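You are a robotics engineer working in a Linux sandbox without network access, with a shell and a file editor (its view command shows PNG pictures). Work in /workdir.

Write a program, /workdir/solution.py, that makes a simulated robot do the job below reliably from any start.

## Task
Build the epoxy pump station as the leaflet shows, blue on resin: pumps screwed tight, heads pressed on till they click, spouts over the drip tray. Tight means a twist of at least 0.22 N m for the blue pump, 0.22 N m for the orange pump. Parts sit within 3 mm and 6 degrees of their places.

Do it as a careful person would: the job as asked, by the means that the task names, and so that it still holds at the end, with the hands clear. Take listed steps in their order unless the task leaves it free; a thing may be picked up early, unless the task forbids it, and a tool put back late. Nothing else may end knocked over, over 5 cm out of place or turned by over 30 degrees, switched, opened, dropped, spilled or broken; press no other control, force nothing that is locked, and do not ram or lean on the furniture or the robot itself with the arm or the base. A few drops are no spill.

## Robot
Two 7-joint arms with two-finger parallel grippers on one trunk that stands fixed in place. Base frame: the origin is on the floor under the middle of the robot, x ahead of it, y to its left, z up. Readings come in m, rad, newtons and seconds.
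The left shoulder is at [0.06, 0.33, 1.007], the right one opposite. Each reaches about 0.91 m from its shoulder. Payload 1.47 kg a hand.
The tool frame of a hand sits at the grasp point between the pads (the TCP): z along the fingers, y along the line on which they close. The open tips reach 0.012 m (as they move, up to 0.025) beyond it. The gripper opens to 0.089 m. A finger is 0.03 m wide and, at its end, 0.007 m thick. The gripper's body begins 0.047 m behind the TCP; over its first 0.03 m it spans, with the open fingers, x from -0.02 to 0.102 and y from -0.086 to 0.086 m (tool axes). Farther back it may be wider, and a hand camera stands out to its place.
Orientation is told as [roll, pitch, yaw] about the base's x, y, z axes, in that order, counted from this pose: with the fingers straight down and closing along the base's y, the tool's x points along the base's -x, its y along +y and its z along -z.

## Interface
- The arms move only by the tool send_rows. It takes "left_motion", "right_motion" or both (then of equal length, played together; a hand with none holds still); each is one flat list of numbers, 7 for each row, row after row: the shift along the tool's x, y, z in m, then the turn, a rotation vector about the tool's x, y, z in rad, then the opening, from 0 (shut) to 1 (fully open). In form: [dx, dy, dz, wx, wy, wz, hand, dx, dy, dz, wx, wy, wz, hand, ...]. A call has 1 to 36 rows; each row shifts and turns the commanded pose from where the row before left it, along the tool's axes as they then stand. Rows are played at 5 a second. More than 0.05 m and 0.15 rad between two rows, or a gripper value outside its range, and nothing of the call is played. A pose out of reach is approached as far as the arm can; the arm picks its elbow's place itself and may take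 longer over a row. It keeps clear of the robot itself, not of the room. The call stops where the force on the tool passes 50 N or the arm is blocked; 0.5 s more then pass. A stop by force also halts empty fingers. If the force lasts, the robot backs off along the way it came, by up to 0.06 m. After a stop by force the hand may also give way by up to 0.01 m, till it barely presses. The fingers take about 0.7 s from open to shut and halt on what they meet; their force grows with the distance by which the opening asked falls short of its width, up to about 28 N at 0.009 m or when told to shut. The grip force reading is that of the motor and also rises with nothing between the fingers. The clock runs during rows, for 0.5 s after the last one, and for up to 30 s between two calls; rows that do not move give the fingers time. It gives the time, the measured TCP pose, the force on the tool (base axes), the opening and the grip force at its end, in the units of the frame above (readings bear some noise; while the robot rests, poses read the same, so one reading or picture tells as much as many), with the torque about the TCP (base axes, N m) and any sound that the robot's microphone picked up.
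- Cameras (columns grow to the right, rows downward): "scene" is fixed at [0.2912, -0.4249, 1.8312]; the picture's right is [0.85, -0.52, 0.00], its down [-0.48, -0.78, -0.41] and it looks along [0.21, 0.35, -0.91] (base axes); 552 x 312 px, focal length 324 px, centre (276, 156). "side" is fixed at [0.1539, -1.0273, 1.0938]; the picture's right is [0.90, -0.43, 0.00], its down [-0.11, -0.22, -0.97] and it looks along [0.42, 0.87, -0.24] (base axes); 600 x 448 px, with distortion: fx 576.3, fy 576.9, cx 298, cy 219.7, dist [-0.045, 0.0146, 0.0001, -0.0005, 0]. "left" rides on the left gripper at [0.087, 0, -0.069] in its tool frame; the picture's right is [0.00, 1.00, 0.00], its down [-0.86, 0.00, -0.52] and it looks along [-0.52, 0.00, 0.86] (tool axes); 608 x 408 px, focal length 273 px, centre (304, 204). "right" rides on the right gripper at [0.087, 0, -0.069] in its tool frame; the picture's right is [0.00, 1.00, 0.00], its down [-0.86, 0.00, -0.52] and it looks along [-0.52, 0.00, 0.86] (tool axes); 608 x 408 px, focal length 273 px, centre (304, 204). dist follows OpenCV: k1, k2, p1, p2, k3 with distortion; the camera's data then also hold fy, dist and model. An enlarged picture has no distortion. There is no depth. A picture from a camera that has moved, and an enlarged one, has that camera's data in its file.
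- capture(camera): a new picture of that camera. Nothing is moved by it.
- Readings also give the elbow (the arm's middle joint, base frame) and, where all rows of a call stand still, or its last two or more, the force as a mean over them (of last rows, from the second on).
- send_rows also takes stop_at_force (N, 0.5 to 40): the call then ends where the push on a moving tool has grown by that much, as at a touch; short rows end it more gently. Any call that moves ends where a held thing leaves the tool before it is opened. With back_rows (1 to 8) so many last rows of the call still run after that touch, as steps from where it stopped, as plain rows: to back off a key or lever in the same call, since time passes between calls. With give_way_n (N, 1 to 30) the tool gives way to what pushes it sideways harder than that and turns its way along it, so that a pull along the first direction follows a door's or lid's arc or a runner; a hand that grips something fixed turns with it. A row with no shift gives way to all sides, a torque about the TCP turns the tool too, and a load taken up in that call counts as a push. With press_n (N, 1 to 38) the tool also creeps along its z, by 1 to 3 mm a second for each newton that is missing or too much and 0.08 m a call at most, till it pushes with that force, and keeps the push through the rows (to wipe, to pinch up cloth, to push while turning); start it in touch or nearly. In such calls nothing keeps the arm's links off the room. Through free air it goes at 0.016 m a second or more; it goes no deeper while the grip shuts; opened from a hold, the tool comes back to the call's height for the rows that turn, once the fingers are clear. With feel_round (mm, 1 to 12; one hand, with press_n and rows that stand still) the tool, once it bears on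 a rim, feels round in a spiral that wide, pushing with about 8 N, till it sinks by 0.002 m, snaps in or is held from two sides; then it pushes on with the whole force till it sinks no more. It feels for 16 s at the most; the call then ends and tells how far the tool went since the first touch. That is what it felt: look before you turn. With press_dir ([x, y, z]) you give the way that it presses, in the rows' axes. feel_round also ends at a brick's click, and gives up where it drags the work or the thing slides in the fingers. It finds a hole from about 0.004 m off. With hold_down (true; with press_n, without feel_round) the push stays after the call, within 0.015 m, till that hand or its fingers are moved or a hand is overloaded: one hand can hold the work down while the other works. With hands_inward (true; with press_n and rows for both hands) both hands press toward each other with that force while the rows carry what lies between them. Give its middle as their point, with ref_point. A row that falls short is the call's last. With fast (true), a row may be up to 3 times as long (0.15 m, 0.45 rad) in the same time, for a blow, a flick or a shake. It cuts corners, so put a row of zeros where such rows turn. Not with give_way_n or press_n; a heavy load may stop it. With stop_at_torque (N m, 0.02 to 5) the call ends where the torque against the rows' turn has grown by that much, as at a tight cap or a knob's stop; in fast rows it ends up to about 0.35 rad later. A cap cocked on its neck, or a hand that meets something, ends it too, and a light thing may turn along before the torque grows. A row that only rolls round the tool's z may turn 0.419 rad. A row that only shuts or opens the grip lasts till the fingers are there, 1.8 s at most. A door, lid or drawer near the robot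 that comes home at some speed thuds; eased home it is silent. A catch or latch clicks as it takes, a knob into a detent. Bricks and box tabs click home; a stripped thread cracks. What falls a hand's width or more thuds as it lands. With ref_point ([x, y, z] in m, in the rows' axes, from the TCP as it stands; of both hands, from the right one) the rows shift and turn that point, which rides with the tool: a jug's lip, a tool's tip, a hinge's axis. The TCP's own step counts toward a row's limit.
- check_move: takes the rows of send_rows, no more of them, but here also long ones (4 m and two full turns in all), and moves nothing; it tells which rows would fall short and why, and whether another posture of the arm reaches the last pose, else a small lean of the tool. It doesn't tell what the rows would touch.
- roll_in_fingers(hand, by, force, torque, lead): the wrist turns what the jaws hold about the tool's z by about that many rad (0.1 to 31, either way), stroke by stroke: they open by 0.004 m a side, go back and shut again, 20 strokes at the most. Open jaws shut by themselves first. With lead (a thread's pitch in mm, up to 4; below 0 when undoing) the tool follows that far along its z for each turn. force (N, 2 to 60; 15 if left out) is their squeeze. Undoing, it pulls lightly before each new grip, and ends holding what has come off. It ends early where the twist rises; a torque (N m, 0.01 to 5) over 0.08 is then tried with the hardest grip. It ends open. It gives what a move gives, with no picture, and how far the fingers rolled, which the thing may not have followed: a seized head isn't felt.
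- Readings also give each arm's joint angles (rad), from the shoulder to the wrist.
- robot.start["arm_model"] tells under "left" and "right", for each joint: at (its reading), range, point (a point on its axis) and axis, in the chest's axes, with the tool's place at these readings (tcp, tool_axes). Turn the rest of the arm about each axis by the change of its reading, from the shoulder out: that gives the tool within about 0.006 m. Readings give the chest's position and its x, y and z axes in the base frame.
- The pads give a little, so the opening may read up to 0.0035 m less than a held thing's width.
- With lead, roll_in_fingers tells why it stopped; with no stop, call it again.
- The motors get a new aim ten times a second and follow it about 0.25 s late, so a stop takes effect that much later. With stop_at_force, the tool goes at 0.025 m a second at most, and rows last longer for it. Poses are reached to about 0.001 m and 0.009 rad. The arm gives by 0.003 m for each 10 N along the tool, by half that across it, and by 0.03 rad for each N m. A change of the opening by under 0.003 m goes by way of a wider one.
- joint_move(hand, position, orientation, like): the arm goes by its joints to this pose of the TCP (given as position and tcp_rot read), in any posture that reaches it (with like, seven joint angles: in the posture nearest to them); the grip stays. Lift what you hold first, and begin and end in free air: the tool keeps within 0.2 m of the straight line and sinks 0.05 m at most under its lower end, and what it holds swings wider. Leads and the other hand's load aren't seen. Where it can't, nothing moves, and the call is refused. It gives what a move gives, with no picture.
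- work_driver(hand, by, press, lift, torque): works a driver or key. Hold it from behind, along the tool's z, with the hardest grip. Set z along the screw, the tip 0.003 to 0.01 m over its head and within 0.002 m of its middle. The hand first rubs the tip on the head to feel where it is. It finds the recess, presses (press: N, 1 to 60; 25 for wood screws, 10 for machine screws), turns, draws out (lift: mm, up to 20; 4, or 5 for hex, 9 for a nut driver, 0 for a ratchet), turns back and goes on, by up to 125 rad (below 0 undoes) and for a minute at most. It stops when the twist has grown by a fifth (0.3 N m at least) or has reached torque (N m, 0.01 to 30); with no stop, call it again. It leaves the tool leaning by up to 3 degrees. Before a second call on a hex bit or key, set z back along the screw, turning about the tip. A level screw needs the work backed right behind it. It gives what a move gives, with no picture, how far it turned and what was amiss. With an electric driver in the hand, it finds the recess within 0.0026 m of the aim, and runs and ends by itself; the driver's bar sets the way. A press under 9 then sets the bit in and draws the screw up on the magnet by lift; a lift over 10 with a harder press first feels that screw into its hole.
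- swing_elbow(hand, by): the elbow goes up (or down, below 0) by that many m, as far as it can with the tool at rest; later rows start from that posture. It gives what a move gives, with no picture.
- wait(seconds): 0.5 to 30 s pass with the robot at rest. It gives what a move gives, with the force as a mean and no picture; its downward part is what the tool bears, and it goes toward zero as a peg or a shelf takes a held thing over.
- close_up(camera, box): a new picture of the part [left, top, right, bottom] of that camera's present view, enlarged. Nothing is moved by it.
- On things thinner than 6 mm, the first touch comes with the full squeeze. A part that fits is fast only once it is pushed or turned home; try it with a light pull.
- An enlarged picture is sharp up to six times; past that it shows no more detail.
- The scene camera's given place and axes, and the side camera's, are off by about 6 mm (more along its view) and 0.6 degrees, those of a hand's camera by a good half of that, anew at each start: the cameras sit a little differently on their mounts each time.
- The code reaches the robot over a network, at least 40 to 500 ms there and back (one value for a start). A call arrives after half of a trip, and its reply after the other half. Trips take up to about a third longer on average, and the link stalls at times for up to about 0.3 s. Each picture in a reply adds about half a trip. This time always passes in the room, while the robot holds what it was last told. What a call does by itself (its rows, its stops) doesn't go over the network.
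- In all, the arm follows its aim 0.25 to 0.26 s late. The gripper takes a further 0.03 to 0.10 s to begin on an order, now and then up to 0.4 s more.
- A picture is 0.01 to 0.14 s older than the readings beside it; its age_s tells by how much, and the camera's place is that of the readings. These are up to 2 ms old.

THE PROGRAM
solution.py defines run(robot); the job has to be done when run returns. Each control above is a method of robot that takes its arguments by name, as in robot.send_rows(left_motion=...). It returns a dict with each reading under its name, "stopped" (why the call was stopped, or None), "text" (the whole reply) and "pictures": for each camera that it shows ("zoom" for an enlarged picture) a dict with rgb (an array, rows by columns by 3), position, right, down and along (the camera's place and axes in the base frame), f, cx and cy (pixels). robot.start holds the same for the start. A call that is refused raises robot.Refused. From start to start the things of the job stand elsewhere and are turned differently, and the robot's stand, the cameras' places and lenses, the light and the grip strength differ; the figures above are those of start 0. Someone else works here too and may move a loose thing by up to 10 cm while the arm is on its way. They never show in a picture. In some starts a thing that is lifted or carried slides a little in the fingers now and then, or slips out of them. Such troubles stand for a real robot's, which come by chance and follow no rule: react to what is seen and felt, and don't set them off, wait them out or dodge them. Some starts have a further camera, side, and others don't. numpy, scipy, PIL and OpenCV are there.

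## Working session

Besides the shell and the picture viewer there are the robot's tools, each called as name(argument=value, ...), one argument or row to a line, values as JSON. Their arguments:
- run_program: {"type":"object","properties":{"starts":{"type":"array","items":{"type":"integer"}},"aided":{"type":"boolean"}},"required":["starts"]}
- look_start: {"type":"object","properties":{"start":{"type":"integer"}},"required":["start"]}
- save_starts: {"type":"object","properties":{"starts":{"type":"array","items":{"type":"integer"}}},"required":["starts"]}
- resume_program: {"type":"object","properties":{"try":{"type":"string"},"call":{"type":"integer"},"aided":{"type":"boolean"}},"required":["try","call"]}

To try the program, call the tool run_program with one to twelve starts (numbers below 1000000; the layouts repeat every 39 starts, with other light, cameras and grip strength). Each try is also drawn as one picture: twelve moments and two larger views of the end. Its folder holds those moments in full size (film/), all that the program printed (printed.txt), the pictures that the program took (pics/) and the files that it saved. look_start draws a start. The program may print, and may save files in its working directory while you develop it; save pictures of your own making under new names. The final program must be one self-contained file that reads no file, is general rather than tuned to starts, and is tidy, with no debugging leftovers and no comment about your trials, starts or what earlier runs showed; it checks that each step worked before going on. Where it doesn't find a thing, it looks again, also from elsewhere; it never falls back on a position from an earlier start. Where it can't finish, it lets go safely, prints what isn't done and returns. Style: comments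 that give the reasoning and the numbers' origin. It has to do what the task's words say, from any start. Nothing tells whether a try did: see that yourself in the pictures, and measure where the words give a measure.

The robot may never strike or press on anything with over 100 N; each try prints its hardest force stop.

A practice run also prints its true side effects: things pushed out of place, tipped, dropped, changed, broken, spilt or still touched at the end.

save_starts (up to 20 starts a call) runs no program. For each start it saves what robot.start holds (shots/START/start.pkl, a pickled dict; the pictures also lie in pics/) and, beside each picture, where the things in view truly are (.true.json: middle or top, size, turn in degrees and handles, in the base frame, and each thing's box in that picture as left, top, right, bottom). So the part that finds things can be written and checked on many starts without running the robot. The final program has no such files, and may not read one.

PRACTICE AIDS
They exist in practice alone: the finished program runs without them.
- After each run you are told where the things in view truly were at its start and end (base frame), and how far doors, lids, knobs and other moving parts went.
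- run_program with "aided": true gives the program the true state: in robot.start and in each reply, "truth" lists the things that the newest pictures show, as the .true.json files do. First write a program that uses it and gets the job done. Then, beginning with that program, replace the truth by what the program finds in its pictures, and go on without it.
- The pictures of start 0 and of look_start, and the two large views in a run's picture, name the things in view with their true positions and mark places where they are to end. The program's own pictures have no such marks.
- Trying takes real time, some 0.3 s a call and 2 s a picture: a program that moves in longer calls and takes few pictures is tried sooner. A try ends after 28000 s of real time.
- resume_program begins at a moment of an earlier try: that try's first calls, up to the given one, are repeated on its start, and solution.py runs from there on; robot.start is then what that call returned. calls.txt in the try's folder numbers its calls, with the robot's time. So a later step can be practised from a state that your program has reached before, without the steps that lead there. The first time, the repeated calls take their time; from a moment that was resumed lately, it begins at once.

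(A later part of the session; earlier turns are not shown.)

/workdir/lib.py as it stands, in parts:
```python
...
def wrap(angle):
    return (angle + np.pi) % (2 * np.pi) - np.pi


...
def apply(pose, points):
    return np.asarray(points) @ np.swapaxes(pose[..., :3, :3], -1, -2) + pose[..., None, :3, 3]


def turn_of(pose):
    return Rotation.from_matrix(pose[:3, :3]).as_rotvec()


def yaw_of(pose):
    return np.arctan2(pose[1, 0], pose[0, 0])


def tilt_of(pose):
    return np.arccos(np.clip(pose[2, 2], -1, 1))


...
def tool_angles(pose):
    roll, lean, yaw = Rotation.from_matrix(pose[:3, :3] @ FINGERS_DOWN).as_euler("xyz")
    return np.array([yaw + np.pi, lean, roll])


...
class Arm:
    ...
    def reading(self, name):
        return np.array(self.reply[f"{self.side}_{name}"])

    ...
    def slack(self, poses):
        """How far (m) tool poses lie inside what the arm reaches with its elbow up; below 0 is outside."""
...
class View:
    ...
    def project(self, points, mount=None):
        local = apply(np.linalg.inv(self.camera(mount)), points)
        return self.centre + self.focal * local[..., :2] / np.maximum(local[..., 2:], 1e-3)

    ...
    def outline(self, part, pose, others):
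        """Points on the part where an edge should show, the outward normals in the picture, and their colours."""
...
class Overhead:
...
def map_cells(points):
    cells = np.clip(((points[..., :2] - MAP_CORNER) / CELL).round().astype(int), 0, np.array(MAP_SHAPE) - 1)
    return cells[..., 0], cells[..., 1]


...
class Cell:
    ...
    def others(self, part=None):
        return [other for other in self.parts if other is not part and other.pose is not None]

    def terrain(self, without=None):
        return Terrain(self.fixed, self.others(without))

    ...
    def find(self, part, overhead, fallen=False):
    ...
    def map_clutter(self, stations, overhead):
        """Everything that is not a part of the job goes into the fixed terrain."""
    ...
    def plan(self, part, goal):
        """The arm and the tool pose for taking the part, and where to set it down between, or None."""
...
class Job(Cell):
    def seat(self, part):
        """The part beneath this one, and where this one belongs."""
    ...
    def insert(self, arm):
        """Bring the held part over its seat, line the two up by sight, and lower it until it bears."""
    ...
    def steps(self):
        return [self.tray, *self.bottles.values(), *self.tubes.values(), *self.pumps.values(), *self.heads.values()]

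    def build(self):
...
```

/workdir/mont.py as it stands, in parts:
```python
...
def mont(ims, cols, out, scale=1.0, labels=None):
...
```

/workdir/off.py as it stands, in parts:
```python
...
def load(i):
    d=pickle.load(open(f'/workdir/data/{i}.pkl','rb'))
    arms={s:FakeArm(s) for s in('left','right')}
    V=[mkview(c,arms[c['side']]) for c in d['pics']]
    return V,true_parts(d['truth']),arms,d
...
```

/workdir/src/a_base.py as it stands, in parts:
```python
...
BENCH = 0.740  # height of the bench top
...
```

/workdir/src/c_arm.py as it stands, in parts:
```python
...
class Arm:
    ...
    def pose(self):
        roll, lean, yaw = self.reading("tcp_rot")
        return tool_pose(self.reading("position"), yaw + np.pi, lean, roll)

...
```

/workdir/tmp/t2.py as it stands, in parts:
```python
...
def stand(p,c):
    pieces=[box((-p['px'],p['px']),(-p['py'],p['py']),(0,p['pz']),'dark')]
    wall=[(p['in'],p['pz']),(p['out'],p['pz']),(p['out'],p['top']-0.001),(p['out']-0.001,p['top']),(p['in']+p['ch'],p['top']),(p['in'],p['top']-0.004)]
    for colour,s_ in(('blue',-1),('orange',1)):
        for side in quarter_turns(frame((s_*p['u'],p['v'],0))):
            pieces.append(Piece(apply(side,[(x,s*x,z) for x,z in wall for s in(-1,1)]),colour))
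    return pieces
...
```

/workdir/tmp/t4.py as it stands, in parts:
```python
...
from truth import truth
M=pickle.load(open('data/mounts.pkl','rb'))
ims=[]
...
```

```bash
cd /workdir && cat off.py truth.py build.sh mont.py; cat src/x_collect.py; ls runs | tail -30; ls data tmp; cat shots/0/pics/000_scene.true.json | head -c 3500
```

```text
"offline helpers"
import pickle, numpy as np, cv2, time
from lib import *
import lib
from mont import mont
np.set_printoptions(precision=2,suppress=True,linewidth=200)
class FakeArm:
    def __init__(s,side): s.side=side; s.mount=np.zeros(6); s.white=None
def mkview(c,arm):
    arm.pose=c['tool']; arm.gap=c['gap']
    if arm.white is None: arm.white=bench_colour(c['rgb'])
    v=View(c,arm); v.tag=c['tag']; v.raw=c['rgb']; return v
def true_parts(T):
    out=[]
    for t in T:
        n=t['name']; yaw=np.radians(t.get('yaw',0)); c=np.array(t['centre'])
        col='blue' if ('blue' in n or 'resin' in n) else 'orange'
        if n=='pump stand': p=Part('stand','',stand_shape())
        elif n=='steel drip tray': p=Part('tray','',tray_shape())
        elif n.endswith('dispenser bottle'): p=Part('bottle',col,bottle_shape(col))
        elif n=='dip tube': p=Part('tube','',tube_shape())
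        elif n.endswith('pump'): p=Part('pump',col,pump_shape(col))
        elif n.endswith('pump head'): p=Part('head',col,head_shape(col)); c=c-0.0255*np.array([np.sin(yaw),-np.cos(yaw),0])
        else: continue
        p.pose=frame([c[0],c[1],t['foot_top_z'][0]],UP*yaw); p.t=t; out.append(p)
    return out
def load(i):
    d=pickle.load(open(f'/workdir/data/{i}.pkl','rb'))
    arms={s:FakeArm(s) for s in('left','right')}
    V=[mkview(c,arms[c['side']]) for c in d['pics']]
    return V,true_parts(d['truth']),arms,d
def draw(v,parts,scale=1,others=None,hand=False):
    im=cv2.resize(np.ascontiguousarray(v.raw),None,fx=scale,fy=scale,interpolation=cv2.INTER_CUBIC)
    for p in parts:
        pts,n,col=v.outline(p,p.pose,[o for o in (others or parts) if o is not p])
        if not len(pts): continue
        for u in v.project(apply(p.pose,pts)):
            cv2.circle(im,tuple(np.round(((u+.5)*scale-.5)*16).astype(int)),12,(0,255,0),-1,cv2.LINE_AA,4)
    if hand:
        for pc in v.hand[1]:
            u=v.project(apply(v.hand[0],pc.corners)); h=cv2.convexHull(((u+.5)*scale).astype(np.float32)).clip(-5000,5000).astype(np.int32)
            cv2.polylines(im,[h],True,(255,0,255),1)
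    return im
def free(*s): 
    s=np.array(s,float); return np.diag(s)[:,s>0]
FLAT=free(.005,.005,0,0,0,.1)
import json,glob
def truth(i):
    T={}
    for f in glob.glob(f'/workdir/shots/{i}/pics/*.true.json'):
        for t in json.load(open(f))['things']:
            T[(t['name'],tuple(t['centre']))]=t
    return [T[k] for k in sorted(T)]
cd /workdir/src; cat [a-w]_*.py > ../lib.py
import sys, pickle, numpy as np
from PIL import Image, ImageDraw
def mont(ims, cols, out, scale=1.0, labels=None):
    ims=[Image.fromarray(i) if isinstance(i,np.ndarray) else i for i in ims]
    w=int(max(i.width for i in ims)*scale); h=int(max(i.height for i in ims)*scale)
    rows=(len(ims)+cols-1)//cols
    M=Image.new('RGB',(w*cols,h*rows))
    for k,i in enumerate(ims):
        j=i.convert('RGB').resize((int(i.width*scale),int(i.height*scale)),Image.LANCZOS)
        if labels: ImageDraw.Draw(j).text((3,3),str(labels[k]),fill=(255,255,0))
        M.paste(j,((k%cols)*w,(k//cols)*h))
    M.save(out)
if __name__=='__main__':
    out=sys.argv[1]; cols=int(sys.argv[2]); sc=float(sys.argv[3]); fs=sys.argv[4:]
    mont([Image.open(f) for f in fs],cols,out,sc,[f.split('/')[-1] for f in fs])
import pickle,time
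def run(robot):
    t0=time.time()
    arms={s:Arm(robot,s) for s in('left','right')}
    out=[]; TR={}
    def keep(a,r,key,tag):
        c=dict(r['pictures'][key]); c.update(side=a.side,tool=a.pose,gap=a.gap,tag=tag); out.append(c)
        for t in r.get('truth',[]):
            if 'centre' in t: TR[(t['name'],tuple(t['centre']))]=t
        return c
    for t in robot.start['truth']:
        if 'centre' in t: TR[(t['name'],tuple(t['centre']))]=t
    for a in arms.values():
        P=a.rest_pose(); h,l,r=tool_angles(P)
        try:
            a.reply=robot.joint_move(hand=a.side,position=[float(x) for x in P[:3,3]],orientation=[0.,0.,float(wrap(h-np.pi))],like=[0.7*(-1),-0.3,0,1.95,0,1.5,0])
        except robot.Refused as e: print('REFUSED',e)
        print(a.side,a.reply['time'],a.reply['stopped'],a.reading('joint angles'),a.reading('position'))
    def go(a,P):
        a.move([P],still=1)
        E=np.linalg.inv(P)@a.pose
        print(a.side,np.round(P[:3,3],2),'slack %.3f'%a.slack(P),'err',np.round(E[:3,3]*1000,1),np.round(cv2.Rodrigues(E[:3,:3])[0].ravel()*1000,1),'q',np.round(a.reading('joint angles'),2),a.reply['stopped'])
    def zoom(a,c,P,size,tag):
        d=np.array(P)-c['position']; z=d@c['along']; u=np.array([c['cx']+c['f']*(d@c['right'])/z,c['cy']+c['f']*(d@c['down'])/z])
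        h=min(200,size*c['f']/z/2); w=h*608/408
        u=np.clip(u,[w,h],[608-w,408-h])
        return keep(a,robot.close_up(camera=a.side,box=[int(u[0]-w),int(u[1]-h),int(u[0]+w),int(u[1]+h)]),'zoom',tag)
    def cam(a):
        T=a.pose; s,c=np.sin(CAMERA_SLANT),np.cos(CAMERA_SLANT); R=T[:3,:3]
        return dict(position=T[:3,3]+R@CAMERA_PLACE,right=R[:,1],down=R@[-c,0,-s],along=R@[-s,0,c],f=273.1,cx=304,cy=204)
    def viewpose(a,P,head,dist,zmin):
        best=None
        for lean in np.arange(-0.4,0.7,0.1):
          for dh in(0,-.2,.2,-.4,.4,-.6,.6):
            for off in(0.05,0.2,0.35):
              for side in(0,-.3,.3):
                T=tool_pose([0,0,0],a.bearing(P)+head+dh,lean); R=T[:3,:3]
                ray=unit(R@[-np.sin(CAMERA_SLANT-off),side,np.cos(CAMERA_SLANT-off)])
                if ray[2]>-0.7: continue
                d=max(dist,(zmin+0.1-P[2])/-ray[2])
                T=a.camera_pose(np.array(P)-d*ray,a.bearing(P)+head+dh,lean)
                if a.slack(T)<0.005 or T[2,3]<zmin-0.04 or T[0,3]>max(0.62,P[0]-0.02): continue
                cost=abs(dh)*2+abs(side)+abs(off-0.2)+abs(np.arccos(-ray[2])-0.35)*2
                if best is None or cost<best[0]: best=cost,T
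    for a in arms.values():
        a.set_fingers(FULL_GAP); s=a.sign
        st=[(0.46,0.40*s,0.42),(0.63,0.36*s,CAMERA_SLANT),(0.63,0.0,CAMERA_SLANT) if s<0 else (0.46,0.0,0.42)]
        for k,(x,y,lean) in enumerate(st):
            for j,(dx,dy) in enumerate([(-0.03,0.06*s),(0.03,0),(-0.03,-0.06*s)]):
                go(a,a.camera_pose([x+dx,y+dy,1.16],0,lean))
                keep(a,robot.capture(camera=a.side),a.side,('survey',k,j))
        def true(n): return [t for t in TR.values() if t['name']==n or (n!='pump stand' and t['name'].endswith(n))]
        P=np.array(true('pump stand')[-1]['centre'])
        for head,dist in((-1.7,0.3),(0,0.4),(1.7,0.3)):
            T=viewpose(a,P,head,dist,0.97)
            if T is None: print('no view'); continue
            go(a,shifted(T,[0,0,0])); zoom(a,cam(a),P,0.25,('calib',head))
        names=['drip tray','dispenser bottle'] if s>0 else ['dip tube','pump','pump head']
        for n in names:
            for t in true(n)[-2:]:
                P=np.array(t['centre'])
                for head in(-0.7,0.7):
                    T=viewpose(a,P,head,0.24,0.95)
                    if T is None: print('no view'); continue
                    go(a,T); zoom(a,cam(a),P,0.2 if s>0 else 0.15,('part',t['name'],tuple(t['centre'])))
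        a.move([shifted(a.pose,[0,0,0.08]),a.rest_pose()])
    pickle.dump(dict(pics=out,truth=list(TR.values()),start=robot.start),open('data.pkl','wb'))
    print(' '*2100)
    print('time',a.reply['time'],'real',time.time()-t0,len(out))
004_start0
005_start0
006_start0
007_start0
008_start0
009_start0
010_start0
011_start0
012_start0
013_start0
014_start0
015_start0
016_start1
016_start2
016_start3
016_start4
016_start5
016_start6
017_start10
017_start11
017_start12
017_start13
017_start14
017_start15
017_start16
017_start17
017_start18
017_start7
017_start8
017_start9
data:
0.pkl
1.pkl
10.pkl
11.pkl
12.pkl
13.pkl
14.pkl
15.pkl
16.pkl
17.pkl
18.pkl
2.pkl
3.pkl
4.pkl
5.pkl
6.pkl
7.pkl
8.pkl
9.pkl
mounts.pkl
pts0.pkl
pts11.pkl
pts2.pkl
pts6.pkl

tmp:
a.png
b.png
col.py
fit_bottle.png
fit_head.png
fit_pump.png
fit_stand.png
fit_tray.png
fit_tube.png
m.png
m1.png
m2.png
o1
o2
t1.py
t2.py
t3.py
t4.py
{"time_s": 0.0, "things": [{"name": "pump stand", "centre": [0.531, -0.013, 0.761], "size": [0.21, 0.16, 0.043], "yaw": 179.0, "tilt": 0, "foot_top_z": [0.74, 0.783], "box": [239, 127, 310, 187]}, {"name": "steel drip tray", "centre": [0.474, 0.241, 0.752], "size": [0.16, 0.05, 0.016], "yaw": -83.0, "tilt": 0, "foot_top_z": [0.744, 0.76], "box": [212, 95, 245, 129]}, {"name": "resin dispenser bottle", "centre": [0.547, 0.298, 0.805], "size": [0.052, 0.052, 0.123], "yaw": 82.0, "tilt": 0, "foot_top_z": [0.744, 0.867], "box": [227, 71, 246, 100]}, {"name": "dip tube", "centre": [0.634, -0.35, 0.807], "size": [0.026, 0.026, 0.127], "yaw": -90.0, "tilt": 0, "foot_top_z": [0.744, 0.871], "box": [352, 208, 364, 219]}, {"name": "hardener dispenser bottle", "centre": [0.708, 0.043, 0.801], "size": [0.052, 0.052, 0.123], "yaw": 55.0, "tilt": 0, "foot_top_z": [0.74, 0.863], "box": [299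, 103, 316, 130]}, {"name": "dip tube", "centre": [0.704, -0.351, 0.807], "size": [0.026, 0.026, 0.127], "yaw": -90.0, "tilt": 0, "foot_top_z": [0.744, 0.871], "box": [369, 197, 382, 209]}, {"name": "blue pump", "centre": [0.542, -0.154, 0.771], "size": [0.037, 0.037, 0.062], "yaw": -57.0, "tilt": 0, "foot_top_z": [0.74, 0.801], "box": [292, 179, 303, 191]}, {"name": "blue pump head", "centre": [0.615, -0.534, 0.752], "size": [0.028, 0.079, 0.024], "yaw": -54.0, "tilt": 0, "foot_top_z": [0.74, 0.764], "box": [377, 260, 389, 285]}, {"name": "orange pump", "centre": [0.646, -0.257, 0.775], "size": [0.037, 0.037, 0.062], "yaw": 73.0, "tilt": 0, "foot_top_z": [0.744, 0.805], "box": [333, 188, 345, 201]}, {"name": "orange pump head", "centre": [0.525, -0.256, 0.756], "size": [0.028, 0.079, 0.024], "yaw": 175.0, "tilt": 0, "foot_top_z": [0.744, 0.768], "box": [303, 202, 318, 224]}, {"name": "bottle tray", "centre": [0.558, 0.252, 0.746], "size": [0.19, 0.29, 0.013], "yaw": -83.0, "tilt": 0, "foot_top_z": [0.74, 0.753], "box": [203, 67, 288, 136]}, {"name": "red lead", "centre": [0.486, 0.453, 0.743], "corners": [[0.438, 0.495, 0.742], [0.439, 0.412, 0.742], [0.567, 0.42, 0.747], [0.567, 0.486, 0.747]], "top_z": 0.747, "box": [192, 65, 228, 86]}, {"name": "red plug", "centre": [0.59, 0.42, 0.747], "size": [0.015, 0.015, 0.05], "yaw": -90.0, "tilt": 90, "foot_top_z": [0.74, 0.755], "box": [228, 64, 238, 71]}]}
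```

View /workdir/start0/pics/000_side.png

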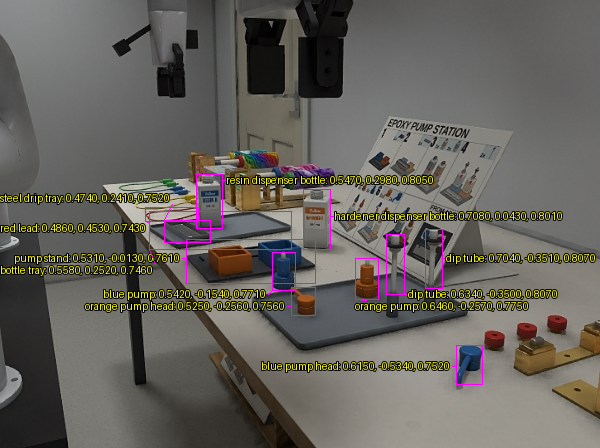

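```bash
cd /workdir && sh build.sh && cat > cache.py <<'EOF'
import sys
from off import *
class FakeRobot:
    class Refused(Exception): pass
    def __init__(s,start): s.start=start
M=pickle.load(open('data/mounts.pkl','rb'))
def cell(i):
    V,P,arms,d=load(i)
    job=Job(FakeRobot(d['start']))
    for s in arms: arms[s].mount=M[i][s]
    return job,V,P,d
if __name__=='__main__':
  for i in map(int,sys.argv[1:]):
    t0=time.time()
    job,V,P,d=cell(i)
    S=[v for v in V if v.tag[0]=='survey']
    job.stand.pose=[p for p in P if p.kind=='stand'][0].pose
    ov=Overhead(S)
    for p in job.parts[1:]:
        ok=job.find(p,ov)
        if not ok: print(i,p,'NOT FOUND'); continue
        e=min((np.linalg.norm(q.pose[:3,3]-p.pose[:3,3]),k) for k,q in enumerate(P) if q.kind==p.kind and q.colour==p.colour)
        if e[0]>0.003: print(i,p,'err',e[0])
    job.map_clutter([S[k:k+3] for k in range(0,18,3)],ov)
    pickle.dump(dict(poses=[p.pose for p in job.parts],fixed=job.fixed.heights,floor=job.floor,start=d['start']),open(f'data/c{i}.pkl','wb'))
    print(i,'done',time.time()-t0,flush=True)
EOF
python -c "
import pickle;M=pickle.load(open('data/mounts.pkl','rb'));print(type(M),list(M)[:3],M[0])"
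export OMP_NUM_THREADS=1
(python cache.py 0 1 2 3 4 5 6 7 8 9 > tmp/c1.log 2>&1 &) ; (python cache.py 10 11 12 13 14 15 16 17 18 > tmp/c2.log 2>&1 &) ; sleep 100; cat tmp/c1.log tmp/c2.log; free -m
```

```text
Traceback (most recent call last):
  File "/workdir/cache.py", line 15, in <module>
    job,V,P,d=cell(i)
              ~~~~^^^
  File "/workdir/cache.py", line 10, in cell
    for s in arms: arms[s].mount=M[i][s]
                                 ~^^^
KeyError: 0
Traceback (most recent call last):
  File "/workdir/cache.py", line 15, in <module>
    job,V,P,d=cell(i)
              ~~~~^^^
  File "/workdir/cache.py", line 10, in cell
    for s in arms: arms[s].mount=M[i][s]
                                 ~^^^
KeyError: 10
               total        used        free      shared  buff/cache   available
Mem:            3987         353        3509          13         343        3633
Swap:              0           0           0Traceback (most recent call last):
  File "<string>", line 2, in <module>
    import pickle;M=pickle.load(open('data/mounts.pkl','rb'));print(type(M),list(M)[:3],M[0])
                                                                                        ~^^^
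KeyError: 0
```

```bash
cd /workdir && python -c "
import pickle;M=pickle.load(open('data/mounts.pkl','rb'));print(list(M.items())[:2])"
sed -i "s/M\[i\]\[s\]/M[(i,s)]/" cache.py
export OMP_NUM_THREADS=1
(python cache.py 0 1 2 3 4 5 6 7 8 9 > tmp/c1.log 2>&1 &) ; (python cache.py 10 11 12 13 14 15 16 17 18 > tmp/c2.log 2>&1 &) ; sleep 100; cat tmp/c1.log tmp/c2.log; free -m
```

```text
[((0, 'left'), (array([ 0.00258488,  0.00044809, -0.00260463, -0.00154253, -0.00307436,
        0.00177949]), array([[-0.99992827, -0.01197697,  0.        ,  0.5301496 ],
       [ 0.01197697, -0.99992827,  0.        , -0.01309506],
       [ 0.        ,  0.        ,  1.        ,  0.74      ],
       [ 0.        ,  0.        ,  0.        ,  1.        ]]))), ((0, 'right'), (array([ 0.00149025,  0.00404233, -0.00318114,  0.00020368, -0.0036328 ,
        0.00048038]), array([[-0.99991249, -0.01322953,  0.        ,  0.52979983],
       [ 0.01322953, -0.99991249,  0.        , -0.01331451],
       [ 0.        ,  0.        ,  1.        ,  0.74      ],
       [ 0.        ,  0.        ,  0.        ,  1.        ]])))]
Traceback (most recent call last):
  File "/workdir/cache.py", line 18, in <module>
    ov=Overhead(S)
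  File "/workdir/lib.py", line 574, in __init__
    view.clear_of_fingers()]))
    ~~~~~~~~~~~~~~~~~~~~~^^
  File "/workdir/lib.py", line 431, in clear_of_fingers
    pixels = self.project(apply(self.hand[0], piece.corners)).clip(-4000, 4000)
             ~~~~~~~~~~~~^^^^^^^^^^^^^^^^^^^^^^^^^^^^^^^^^^^^
  File "/workdir/lib.py", line 417, in project
    local = apply(np.linalg.inv(self.camera(mount)), points)
                                ~~~~~~~~~~~^^^^^^^
  File "/workdir/lib.py", line 414, in camera
    return self.given @ frame(mount[:3], mount[3:])
                        ~~~~~^^^^^^^^^^^^^^^^^^^^^^
  File "/workdir/lib.py", line 47, in frame
    pose[:3, :3] = cv2.Rodrigues(np.array(turn, float))[0]
                   ~~~~~~~~~~~~~^^^^^^^^^^^^^^^^^^^^^^^
cv2.error: OpenCV(4.12.0) /io/opencv/modules/calib3d/src/calibration_base.cpp:131: error: (-2:Unspecified error) in function 'void cv::Rodrigues(cv::InputArray, cv::OutputArray, cv::OutputArray)'
> Input matrix must be 1x3 or 3x1 for a rotation vector, or 3x3 for a rotation matrix:
>     '((srcSz == Size(3, 1) || srcSz == Size(1, 3)) && srccn == 1) || (srcSz == Size(1, 1) && srccn == 3) || (srcSz == Size(3, 3) && srccn == 1)'
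> where
>     'srcSz' is [1 x 0]

Traceback (most recent call last):
  File "/workdir/cache.py", line 18, in <module>
    ov=Overhead(S)
  File "/workdir/lib.py", line 574, in __init__
    view.clear_of_fingers()]))
    ~~~~~~~~~~~~~~~~~~~~~^^
  File "/workdir/lib.py", line 431, in clear_of_fingers
    pixels = self.project(apply(self.hand[0], piece.corners)).clip(-4000, 4000)
             ~~~~~~~~~~~~^^^^^^^^^^^^^^^^^^^^^^^^^^^^^^^^^^^^
  File "/workdir/lib.py", line 417, in project
    local = apply(np.linalg.inv(self.camera(mount)), points)
                                ~~~~~~~~~~~^^^^^^^
  File "/workdir/lib.py", line 414, in camera
    return self.given @ frame(mount[:3], mount[3:])
                        ~~~~~^^^^^^^^^^^^^^^^^^^^^^
  File "/workdir/lib.py", line 47, in frame
    pose[:3, :3] = cv2.Rodrigues(np.array(turn, float))[0]
                   ~~~~~~~~~~~~~^^^^^^^^^^^^^^^^^^^^^^^
cv2.error: OpenCV(4.12.0) /io/opencv/modules/calib3d/src/calibration_base.cpp:131: error: (-2:Unspecified error) in function 'void cv::Rodrigues(cv::InputArray, cv::OutputArray, cv::OutputArray)'
> Input matrix must be 1x3 or 3x1 for a rotation vector, or 3x3 for a rotation matrix:
>     '((srcSz == Size(3, 1) || srcSz == Size(1, 3)) && srccn == 1) || (srcSz == Size(1, 1) && srccn == 3) || (srcSz == Size(3, 3) && srccn == 1)'
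> where
>     'srcSz' is [1 x 0]

               total        used        free      shared  buff/cache   available
Mem:            3987         347        3571          13         287        3640
Swap:              0           0           0
```

```bash
cd /workdir && sed -i "s/M\[(i,s)\]/M[(i,s)][0]/" cache.py
export OMP_NUM_THREADS=1
(python cache.py 0 1 2 3 4 5 6 7 8 9 > tmp/c1.log 2>&1 &) ; (python cache.py 10 11 12 13 14 15 16 17 18 > tmp/c2.log 2>&1 &) ; ls runs/017_start10 runs/017_start10/pics | head -30; head -12 runs/017_start10/calls.txt | cut -c1-200; cat dev.py | head -60; df -h /workdir | tail -1; du -sh runs data; sleep 80; cat tmp/c1.log tmp/c2.log
```

```text
runs/017_start10:
calls.txt
data.pkl
film
film.png
pics
printed.txt
solution.py

runs/017_start10/pics:
000_left.json
000_left.png
000_right.json
000_right.png
000_scene.json
000_scene.png
000_side.json
000_side.png
006_left.json
006_left.png
009_left.json
009_left.png
011_left.json
011_left.png
013_left.json
013_left.png
016_left.json
016_left.png
018_left.json
018_left.png
1 3.7 s joint_move
2 7.3 s joint_move
3 8.1 s send_rows
4 11.2 s send_rows
5 11.3 s capture
6 12.9 s send_rows
7 13.1 s capture
8 14.6 s send_rows
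9 14.7 s capture
10 16.6 s send_rows
11 16.8 s capture
12 18.5 s send_rows
import numpy as np, cv2, pickle
from lib0 import proj
from mont import mont
def rect(c,O,U,V,ur,vr,res=0.0002,grid=0.01):
    u=np.arange(ur[0],ur[1],res); v=np.arange(vr[1],vr[0],-res)
    P=np.array(O)+u[None,:,None]*np.array(U,float)+v[:,None,None]*np.array(V,float)
    m=proj(c,P).astype(np.float32)-0.5
    im=cv2.remap(np.ascontiguousarray(c['rgb']),m[...,0],m[...,1],cv2.INTER_CUBIC)
    if grid:
        o=im.copy()
        for g in np.arange(np.ceil(ur[0]/grid),ur[1]/grid):
            x=int(round((g*grid-ur[0])/res)); cv2.line(o,(x,0),(x,len(v)),(0,255,0),1); cv2.putText(im,f'{g*grid*1000:.0f}',(x+1,10),0,0.33,(255,255,0))
        for g in np.arange(np.ceil(vr[0]/grid),vr[1]/grid):
            y=int(round((vr[1]-g*grid)/res)); cv2.line(o,(0,y),(len(u),y),(0,255,0),1); cv2.putText(im,f'{g*grid*1000:.0f}',(0,y-1),0,0.33,(255,255,0))
        im=cv2.addWeighted(im,0.75,o,0.25,0)
    return im
/dev/vda        252G  3.2G   79G   4% /
1.1G	runs
620M	data
```

```bash
cd /workdir && mv src/x_collect.py tmp/ && cat > src/x_debug.py <<'EOF'


# ======================= development only =======================
import pickle, time, traceback, os
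np.set_printoptions(precision=1, suppress=True, linewidth=200)
_real_run = run
_S = dict(truth={}, n=0, t=0.0, calls=0, job=None)
def _log(*a):
    print(f"[{_S['t']:6.1f} c{_S['calls']}]", *a)
class _Spy:
    def __init__(s, robot):
        s._r = robot; s.start = robot.start; s.Refused = robot.Refused; s._keep(robot.start)
    def _keep(s, r):
        if r.get('truth'):
            _S['last'] = r['truth']
            for t in r['truth']:
                if 'centre' in t and t['name'] != 'dip tube': _S['truth'][t['name']] = t
        if 'time' in r: _S['t'] = r['time']
    def __getattr__(s, name):
        f = getattr(s._r, name)
        def g(**k):
            try: r = f(**k)
            except s.Refused as e:
                _log('REFUSED', name, e); raise
            _S['calls'] += 1; s._keep(r)
            heard = [l for l in r.get('text', '').splitlines() if 'heard' in l]
            if r.get('stopped') or heard: _log('   ', name, {a: b for a, b in k.items() if 'motion' not in a and a != 'press_dir'}, 'stopped:', str(r.get('stopped'))[:90], heard)
            return r
        return g
def _true(part):
    name = {'stand': 'pump stand', 'tray': 'steel drip tray', 'tube': 'dip tube', 'pump': f'{part.colour} pump', 'head': f'{part.colour} pump head',
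            'bottle': ('resin' if part.colour == 'blue' else 'hardener') + ' dispenser bottle'}.get(part.kind)
    if part.pose is None: return None
    if part.kind == 'tube':
        c = [t for t in _S.get('last', []) if t['name'] == name]
        return min(c, key=lambda t: np.linalg.norm(t['centre'] - part.middle)) if c else None
    return _S['truth'].get(name)
def _err(part):
    t = _true(part)
    if t is None: return f'at {part.pose[:3, 3] * 1000} tilt {np.degrees(tilt_of(part.pose)):.1f}' if part.pose is not None else 'NONE'
    c = part.corners; mid = apply(part.pose, [(c.min(0) + c.max(0)) / 2])[0]
    sym = {'tray': 180, 'bottle': 90, 'head': 360, 'stand': 360}.get(part.kind)
    dy = (np.degrees(yaw_of(part.pose)) - t['yaw'] + sym / 2) % sym - sym / 2 if sym else 0
    return f"err {(mid - t['centre']) * 1000} yaw {dy:.1f} tilt {np.degrees(tilt_of(part.pose)):.1f}/{t.get('tilt')}"
def _draw(view, part, pose, others, tag):
    im = np.ascontiguousarray(view.rgb).copy()
    pts = view.outline(part, pose, others)[0]
    for u in view.project(apply(pose, pts)) if len(pts) else ():
        cv2.circle(im, tuple(np.round(u * 16).astype(int)), 10, (0, 255, 0), -1, cv2.LINE_AA, 4)
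    _S['n'] += 1
    cv2.imwrite(f"f{_S['n']:03d}_{tag}_{part.colour}{part.kind}.jpg", im[..., ::-1])
    return _S['n']
_fit = fit
def fit(part, views, others, freedom, reach=0.004, guess=None, arm=None):
    pose, shown = _fit(part, views, others, freedom, reach, guess, arm)
    _S['fit'] = views, pose, shown
    return pose, shown
def _wrap(cls, name, before=None, after=None):
    f = getattr(cls, name)
    def g(self, *a, **k):
        state = before(self, *a, **k) if before else None
        try: r = f(self, *a, **k)
        except Exception as e:
            if after: after(self, e, state, *a, **k)
            raise
        if after: after(self, r, state, *a, **k)
        return r
    setattr(cls, name, g)
def _confirmed(self, r, state, part, views, *a, **k):
    v, pose, shown = _S['fit']
    n = _draw(views[-1], part, pose, self.others(part), 'confirm')
    _log(f'  confirm {part} f{n} shown {shown:.2f} moved {(pose[:3, 3] - state[:3, 3]) * 1000}', _err(part), r if isinstance(r, Exception) else '')
_wrap(Cell, 'confirm', lambda s, part, *a, **k: part.pose, _confirmed)
def _held(self, r, state, arm, *a, **k):
    if isinstance(r, Exception) or not arm.held: return _log('  hold', r)
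    v, pose, shown = _S['fit']; part = arm.held
    n = _draw(v[-1], part, part.pose, self.others(part), 'hold')
    _log(f'  hold {part} f{n} shown {shown:.2f} moved {(part.pose[:3, 3] - state[:3, 3]) * 1000} gap {arm.gap:.4f}', _err(part))
_wrap(Cell, 'check_hold', lambda s, arm, *a, **k: arm.held.pose, _held)
def _planned(self, r, t0, part, goal):
    if isinstance(r, Exception): return _log('PLAN', part, r)
    arm, tool, between = r
    _log('PLAN', part, arm.side, 'tool', tool[:3, 3] * 1000, 'angles', np.degrees(wrap(tool_angles(tool))), 'slack %.3f' % arm.slack(tool), 'between', None if between is None else between[:3, 3] * 1000, 'cpu %.1f' % (time.process_time() - t0))
_wrap(Cell, 'plan', lambda *a: time.process_time(), _planned)
def _dump(self, name):
    pickle.dump(dict(poses=[p.pose for p in self.parts], fixed=self.fixed.heights.astype(np.float32), floor=self.floor, mounts=[a.mount for a in self.arms], whites=[a.white for a in self.arms],
                     mounted=[self.parts.index(p) for p in self.mounted]), open(name, 'wb'))
def _stock(self, r, state):
    _log('STOCK', r, [a.mount * 1000 for a in self.arms])
    for p in self.parts: _log('   ', p, _err(p))
    _dump(self, 'stock.pkl')
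_wrap(Cell, 'take_stock', None, _stock)
_wrap(Cell, 'search', lambda s, part, *a, **k: _log('SEARCH', part), lambda s, r, st, part, *a, **k: _log('  found', part, r, _err(part)))
def _travelled(self, r, state, arm, goal, *a, **k):
    e = np.linalg.inv(goal) @ arm.pose
    if isinstance(r, Exception) or np.linalg.norm(e[:3, 3]) > 0.004 or arm.reading('elbow')[2] < 1.1:
        _log('  travel', arm.side, r, 'err', e[:3, 3] * 1000, turn_of(e) * 1000, 'elbow', arm.reading('elbow') * 1000, 'q', arm.reading('joint angles'), 'slack %.3f' % arm.slack(goal))
_wrap(Cell, 'travel', None, _travelled)
def _settled(self, r, state, goal, *a, **k):
    e = np.linalg.inv(goal) @ self.pose
    if np.linalg.norm(e[:3, 3]) > 0.0007 or np.linalg.norm(turn_of(e)) > 0.008 or _S['calls'] - state > 2:
        _log('  settle', _S['calls'] - state, 'err', e[:3, 3] * 1000, turn_of(e) * 1000)
_wrap(Arm, 'settle', lambda *a, **k: _S['calls'], _settled)
_wrap(Job, 'insert', None, lambda s, r, st, arm, *a, **k: _log('  insert', r, 'force', arm.reading('wrist_force')))
_wrap(Job, 'twist', None, lambda s, r, st, *a, **k: _log('  twist %.2f' % r))
_wrap(Job, 'regrip', lambda s, arm, *a, **k: _log('  regrip z %.4f heading %.2f' % (arm.held.pose[2, 3], tool_angles(arm.pose)[0]), 'force', arm.reading('wrist_force')), None)
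_wrap(Job, 'mount', lambda s, part: _log('MOUNT', part), lambda s, r, st, part: (_log('  mounted', part, r, _err(part)), _dump(s, f'state{len(s.mounted)}.pkl')))
def run(robot):
    t0 = time.time()
    try: _real_run(_Spy(robot))
    except Exception: _log('CRASH', traceback.format_exc())
    _log('END real %.0f cpu %.0f' % (time.time() - t0, time.process_time()))
    print(' ' * 2600)
EOF
cat > dev.sh <<'EOF'
cd /workdir; sh build.sh; cat lib.py src/x_debug.py > solution.py; python -c "import solution"
EOF
sh dev.sh; sleep 420; cat tmp/c1.log tmp/c2.log
```

```text
0 done 89.01002240180969
1 done 85.80715823173523
2 done 89.42024946212769
3 done 120.86087775230408
4 done 127.01369881629944
10 done 90.49542951583862
11 done 84.4773497581482
12 done 83.63527131080627
13 done 124.16791439056396
14 done 120.59345960617065
```

```bash
cd /workdir && cat > plan_test.py <<'EOF'
import sys
from off import *
class FakeRobot:
    class Refused(Exception): pass
    def __init__(s,start): s.start=start
def cached(i):
    c=pickle.load(open(f'data/c{i}.pkl','rb'))
    job=Job(FakeRobot(c['start']))
    for p,q in zip(job.parts,c['poses']): p.pose=q
    job.fixed.heights=c['fixed']; job.floor=c['floor']
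    return job
def picture(job,extra=()):
    h=job.terrain().heights
    im=cv2.applyColorMap((np.clip((h-BENCH)/0.15,0,1)**0.5*255).astype(np.uint8),cv2.COLORMAP_VIRIDIS)[...,::-1].copy()
    im[~job.floor&(h<BENCH+0.001)]=(0,0,0)
    for e in extra:
        r,c=map_cells(e); cv2.circle(im,(int(c),int(r)),4,(255,0,0),1)
    return im[100:480,100:800][::-1,::-1].copy()
if __name__=='__main__':
  for i in map(int,sys.argv[1:]):
    job=cached(i); t0=time.time(); out=[]
    for part in job.steps():
        goal=job.seat(part)[1]; s=''
        try:
            for _ in range(4):
                arm,tool,between=job.plan(part,goal)
                s+=f'{arm.side[0].upper()}{tool_angles(tool)[1]:.2f}'
                if between is None: break
                s+='>'; part.pose=between
        except Impossible as e: s+='IMPOSSIBLE'
        part.pose=goal; job.mounted.append(part); out.append(f'{part.kind[:2]}:{s}')
    print(i,'stand',job.stand.pose[:2,3],'%.0f'%np.degrees(yaw_of(job.stand.pose)),' '.join(out),'t %.0f'%(time.time()-t0),flush=True)
EOF
sleep 400; cat tmp/c1.log tmp/c2.log | grep -v done; ls data/c*
```

```text
15 blue head err 0.0035301614180895118
17 blue head err 0.0039004688326236673
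data/c0.pkl
data/c1.pkl
data/c10.pkl
data/c11.pkl
data/c12.pkl
data/c13.pkl
data/c14.pkl
data/c15.pkl
data/c16.pkl
data/c17.pkl
data/c18.pkl
data/c2.pkl
data/c3.pkl
data/c4.pkl
data/c5.pkl
data/c6.pkl
data/c7.pkl
data/c8.pkl
```

```bash
cd /workdir && export OMP_NUM_THREADS=1; timeout 500 python plan_test.py 0 1 2 3 4 5 6 7 8 10 11 12 13 14 15 16 17 18
```

```text
0 stand [ 0.53 -0.01] 179 tr:L0.01 bo:L-0.00 bo:L0.15 tu:R-0.00 tu:R-0.00 pu:R0.00 pu:R-0.00 he:R0.00 he:R0.00 t 13
1 stand [ 0.68 -0.18] -81 tr:R0.00 bo:R0.30 bo:R0.80 tu:R0.30 tu:R0.30 pu:R0.00 pu:R0.15 he:R0.15 he:R-0.00 t 11
2 stand [ 0.57 -0.07] -96 tr:IMPOSSIBLE bo:L-0.01 bo:L0.30 tu:R0.15 tu:R0.00 pu:R0.00 pu:R-0.20 he:L0.15 he:R0.00 t 12
3 stand [ 0.52 -0.09] 4 tr:R-0.00 bo:R-0.00 bo:L0.00 tu:R0.00 tu:R0.00 pu:R-0.00 pu:R0.15 he:R-0.20 he:R-0.00 t 12
4 stand [ 0.65 -0.  ] 56 tr:IMPOSSIBLE bo:L0.00 bo:L0.01 tu:R0.16 tu:R0.30 pu:L0.00 pu:L0.00 he:R0.00 he:L0.15 t 8
5 stand [ 0.71 -0.05] 90 tr:IMPOSSIBLE bo:R0.00 bo:L0.16 tu:R0.15 tu:R0.30 pu:R-0.20 pu:L0.15 he:R0.15 he:L0.30 t 7
6 stand [0.45 0.18] -87 tr:L0.00 bo:L0.00 bo:L-0.01 tu:L0.00 tu:L0.00 pu:R-0.20 pu:R-0.00 he:L0.15 he:R0.00 t 7
7 stand [ 0.54 -0.1 ] -16 tr:R0.00 bo:L-0.00 bo:L0.15 tu:R0.00 tu:R0.00 pu:R0.00 pu:R-0.00 he:R0.00 he:R0.00 t 7
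8 stand [ 0.64 -0.14] 112 tr:IMPOSSIBLE bo:R0.01 bo:L0.15 tu:R0.00 tu:R0.00 pu:R-0.00 pu:R0.00 he:R0.15 he:R0.00 t 7
10 stand [ 0.6 -0.1] 5 tr:R0.00 bo:R0.01 bo:R0.15 tu:R-0.00 tu:R0.15 pu:R0.00 pu:R0.01 he:R0.15 he:R0.15 t 7
11 stand [ 0.59 -0.09] 84 tr:IMPOSSIBLE bo:L0.16 bo:L0.01 tu:R0.00 tu:R0.00 pu:R0.15 pu:R0.30 he:R-0.00 he:R0.00 t 7
12 stand [ 0.7 -0. ] 70 tr:IMPOSSIBLE bo:R-0.00 bo:L0.16 tu:R0.15 tu:R0.45 pu:R0.15 pu:R0.30 he:R0.45 he:L0.15 t 7
13 stand [ 0.61 -0.1 ] -71 tr:IMPOSSIBLE bo:L0.15 bo:L0.45 tu:R0.15 tu:R0.15 pu:R-0.00 pu:R0.00 he:R-0.20 he:R-0.00 t 7
14 stand [0.42 0.05] 7 tr:L0.00 bo:L0.00 bo:L-0.00 tu:R0.00 tu:R0.00 pu:L0.00 pu:R-0.00 he:R-0.00 he:R0.00 t 7
15 stand [0.61 0.03] -163 tr:L0.00 bo:L0.15 bo:L0.00 tu:R0.30 tu:R0.15 pu:R0.15 pu:L0.00 he:R0.15 he:R-0.00 t 7
16 stand [0.65 0.03] -98 tr:L-0.00 bo:L0.16 bo:R0.15 tu:R0.45 tu:R0.30 pu:L0.30 pu:R0.31 he:L0.15 he:L0.30 t 6
17 stand [ 0.69 -0.1 ] 83 tr:IMPOSSIBLE bo:L0.45 bo:L0.15 tu:R0.15 tu:R0.15 pu:R0.15 pu:R0.15 he:R0.00 he:R0.15 t 7
18 stand [ 0.55 -0.14] 7 tr:L-0.00 bo:R-0.00 bo:R0.15 tu:R0.00 tu:R0.00 pu:R-0.20 pu:R-0.20 he:R-0.00 he:R0.30 t 7
```

```bash
cd /workdir && export OMP_NUM_THREADS=1; cat > tmp/v.py <<'EOF'
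import sys; sys.path.insert(0,'/workdir')
from plan_test import *
V,P,arms,d=load(2)
ims=[v.raw for v in V if v.tag[0]=='calib'][:2]
mont(ims,2,'tmp/a.png')
mont([picture(cached(i)) for i in (2,4,5,8)],2,'tmp/b.png')
EOF
python tmp/v.py
```

```text
(no output)
```

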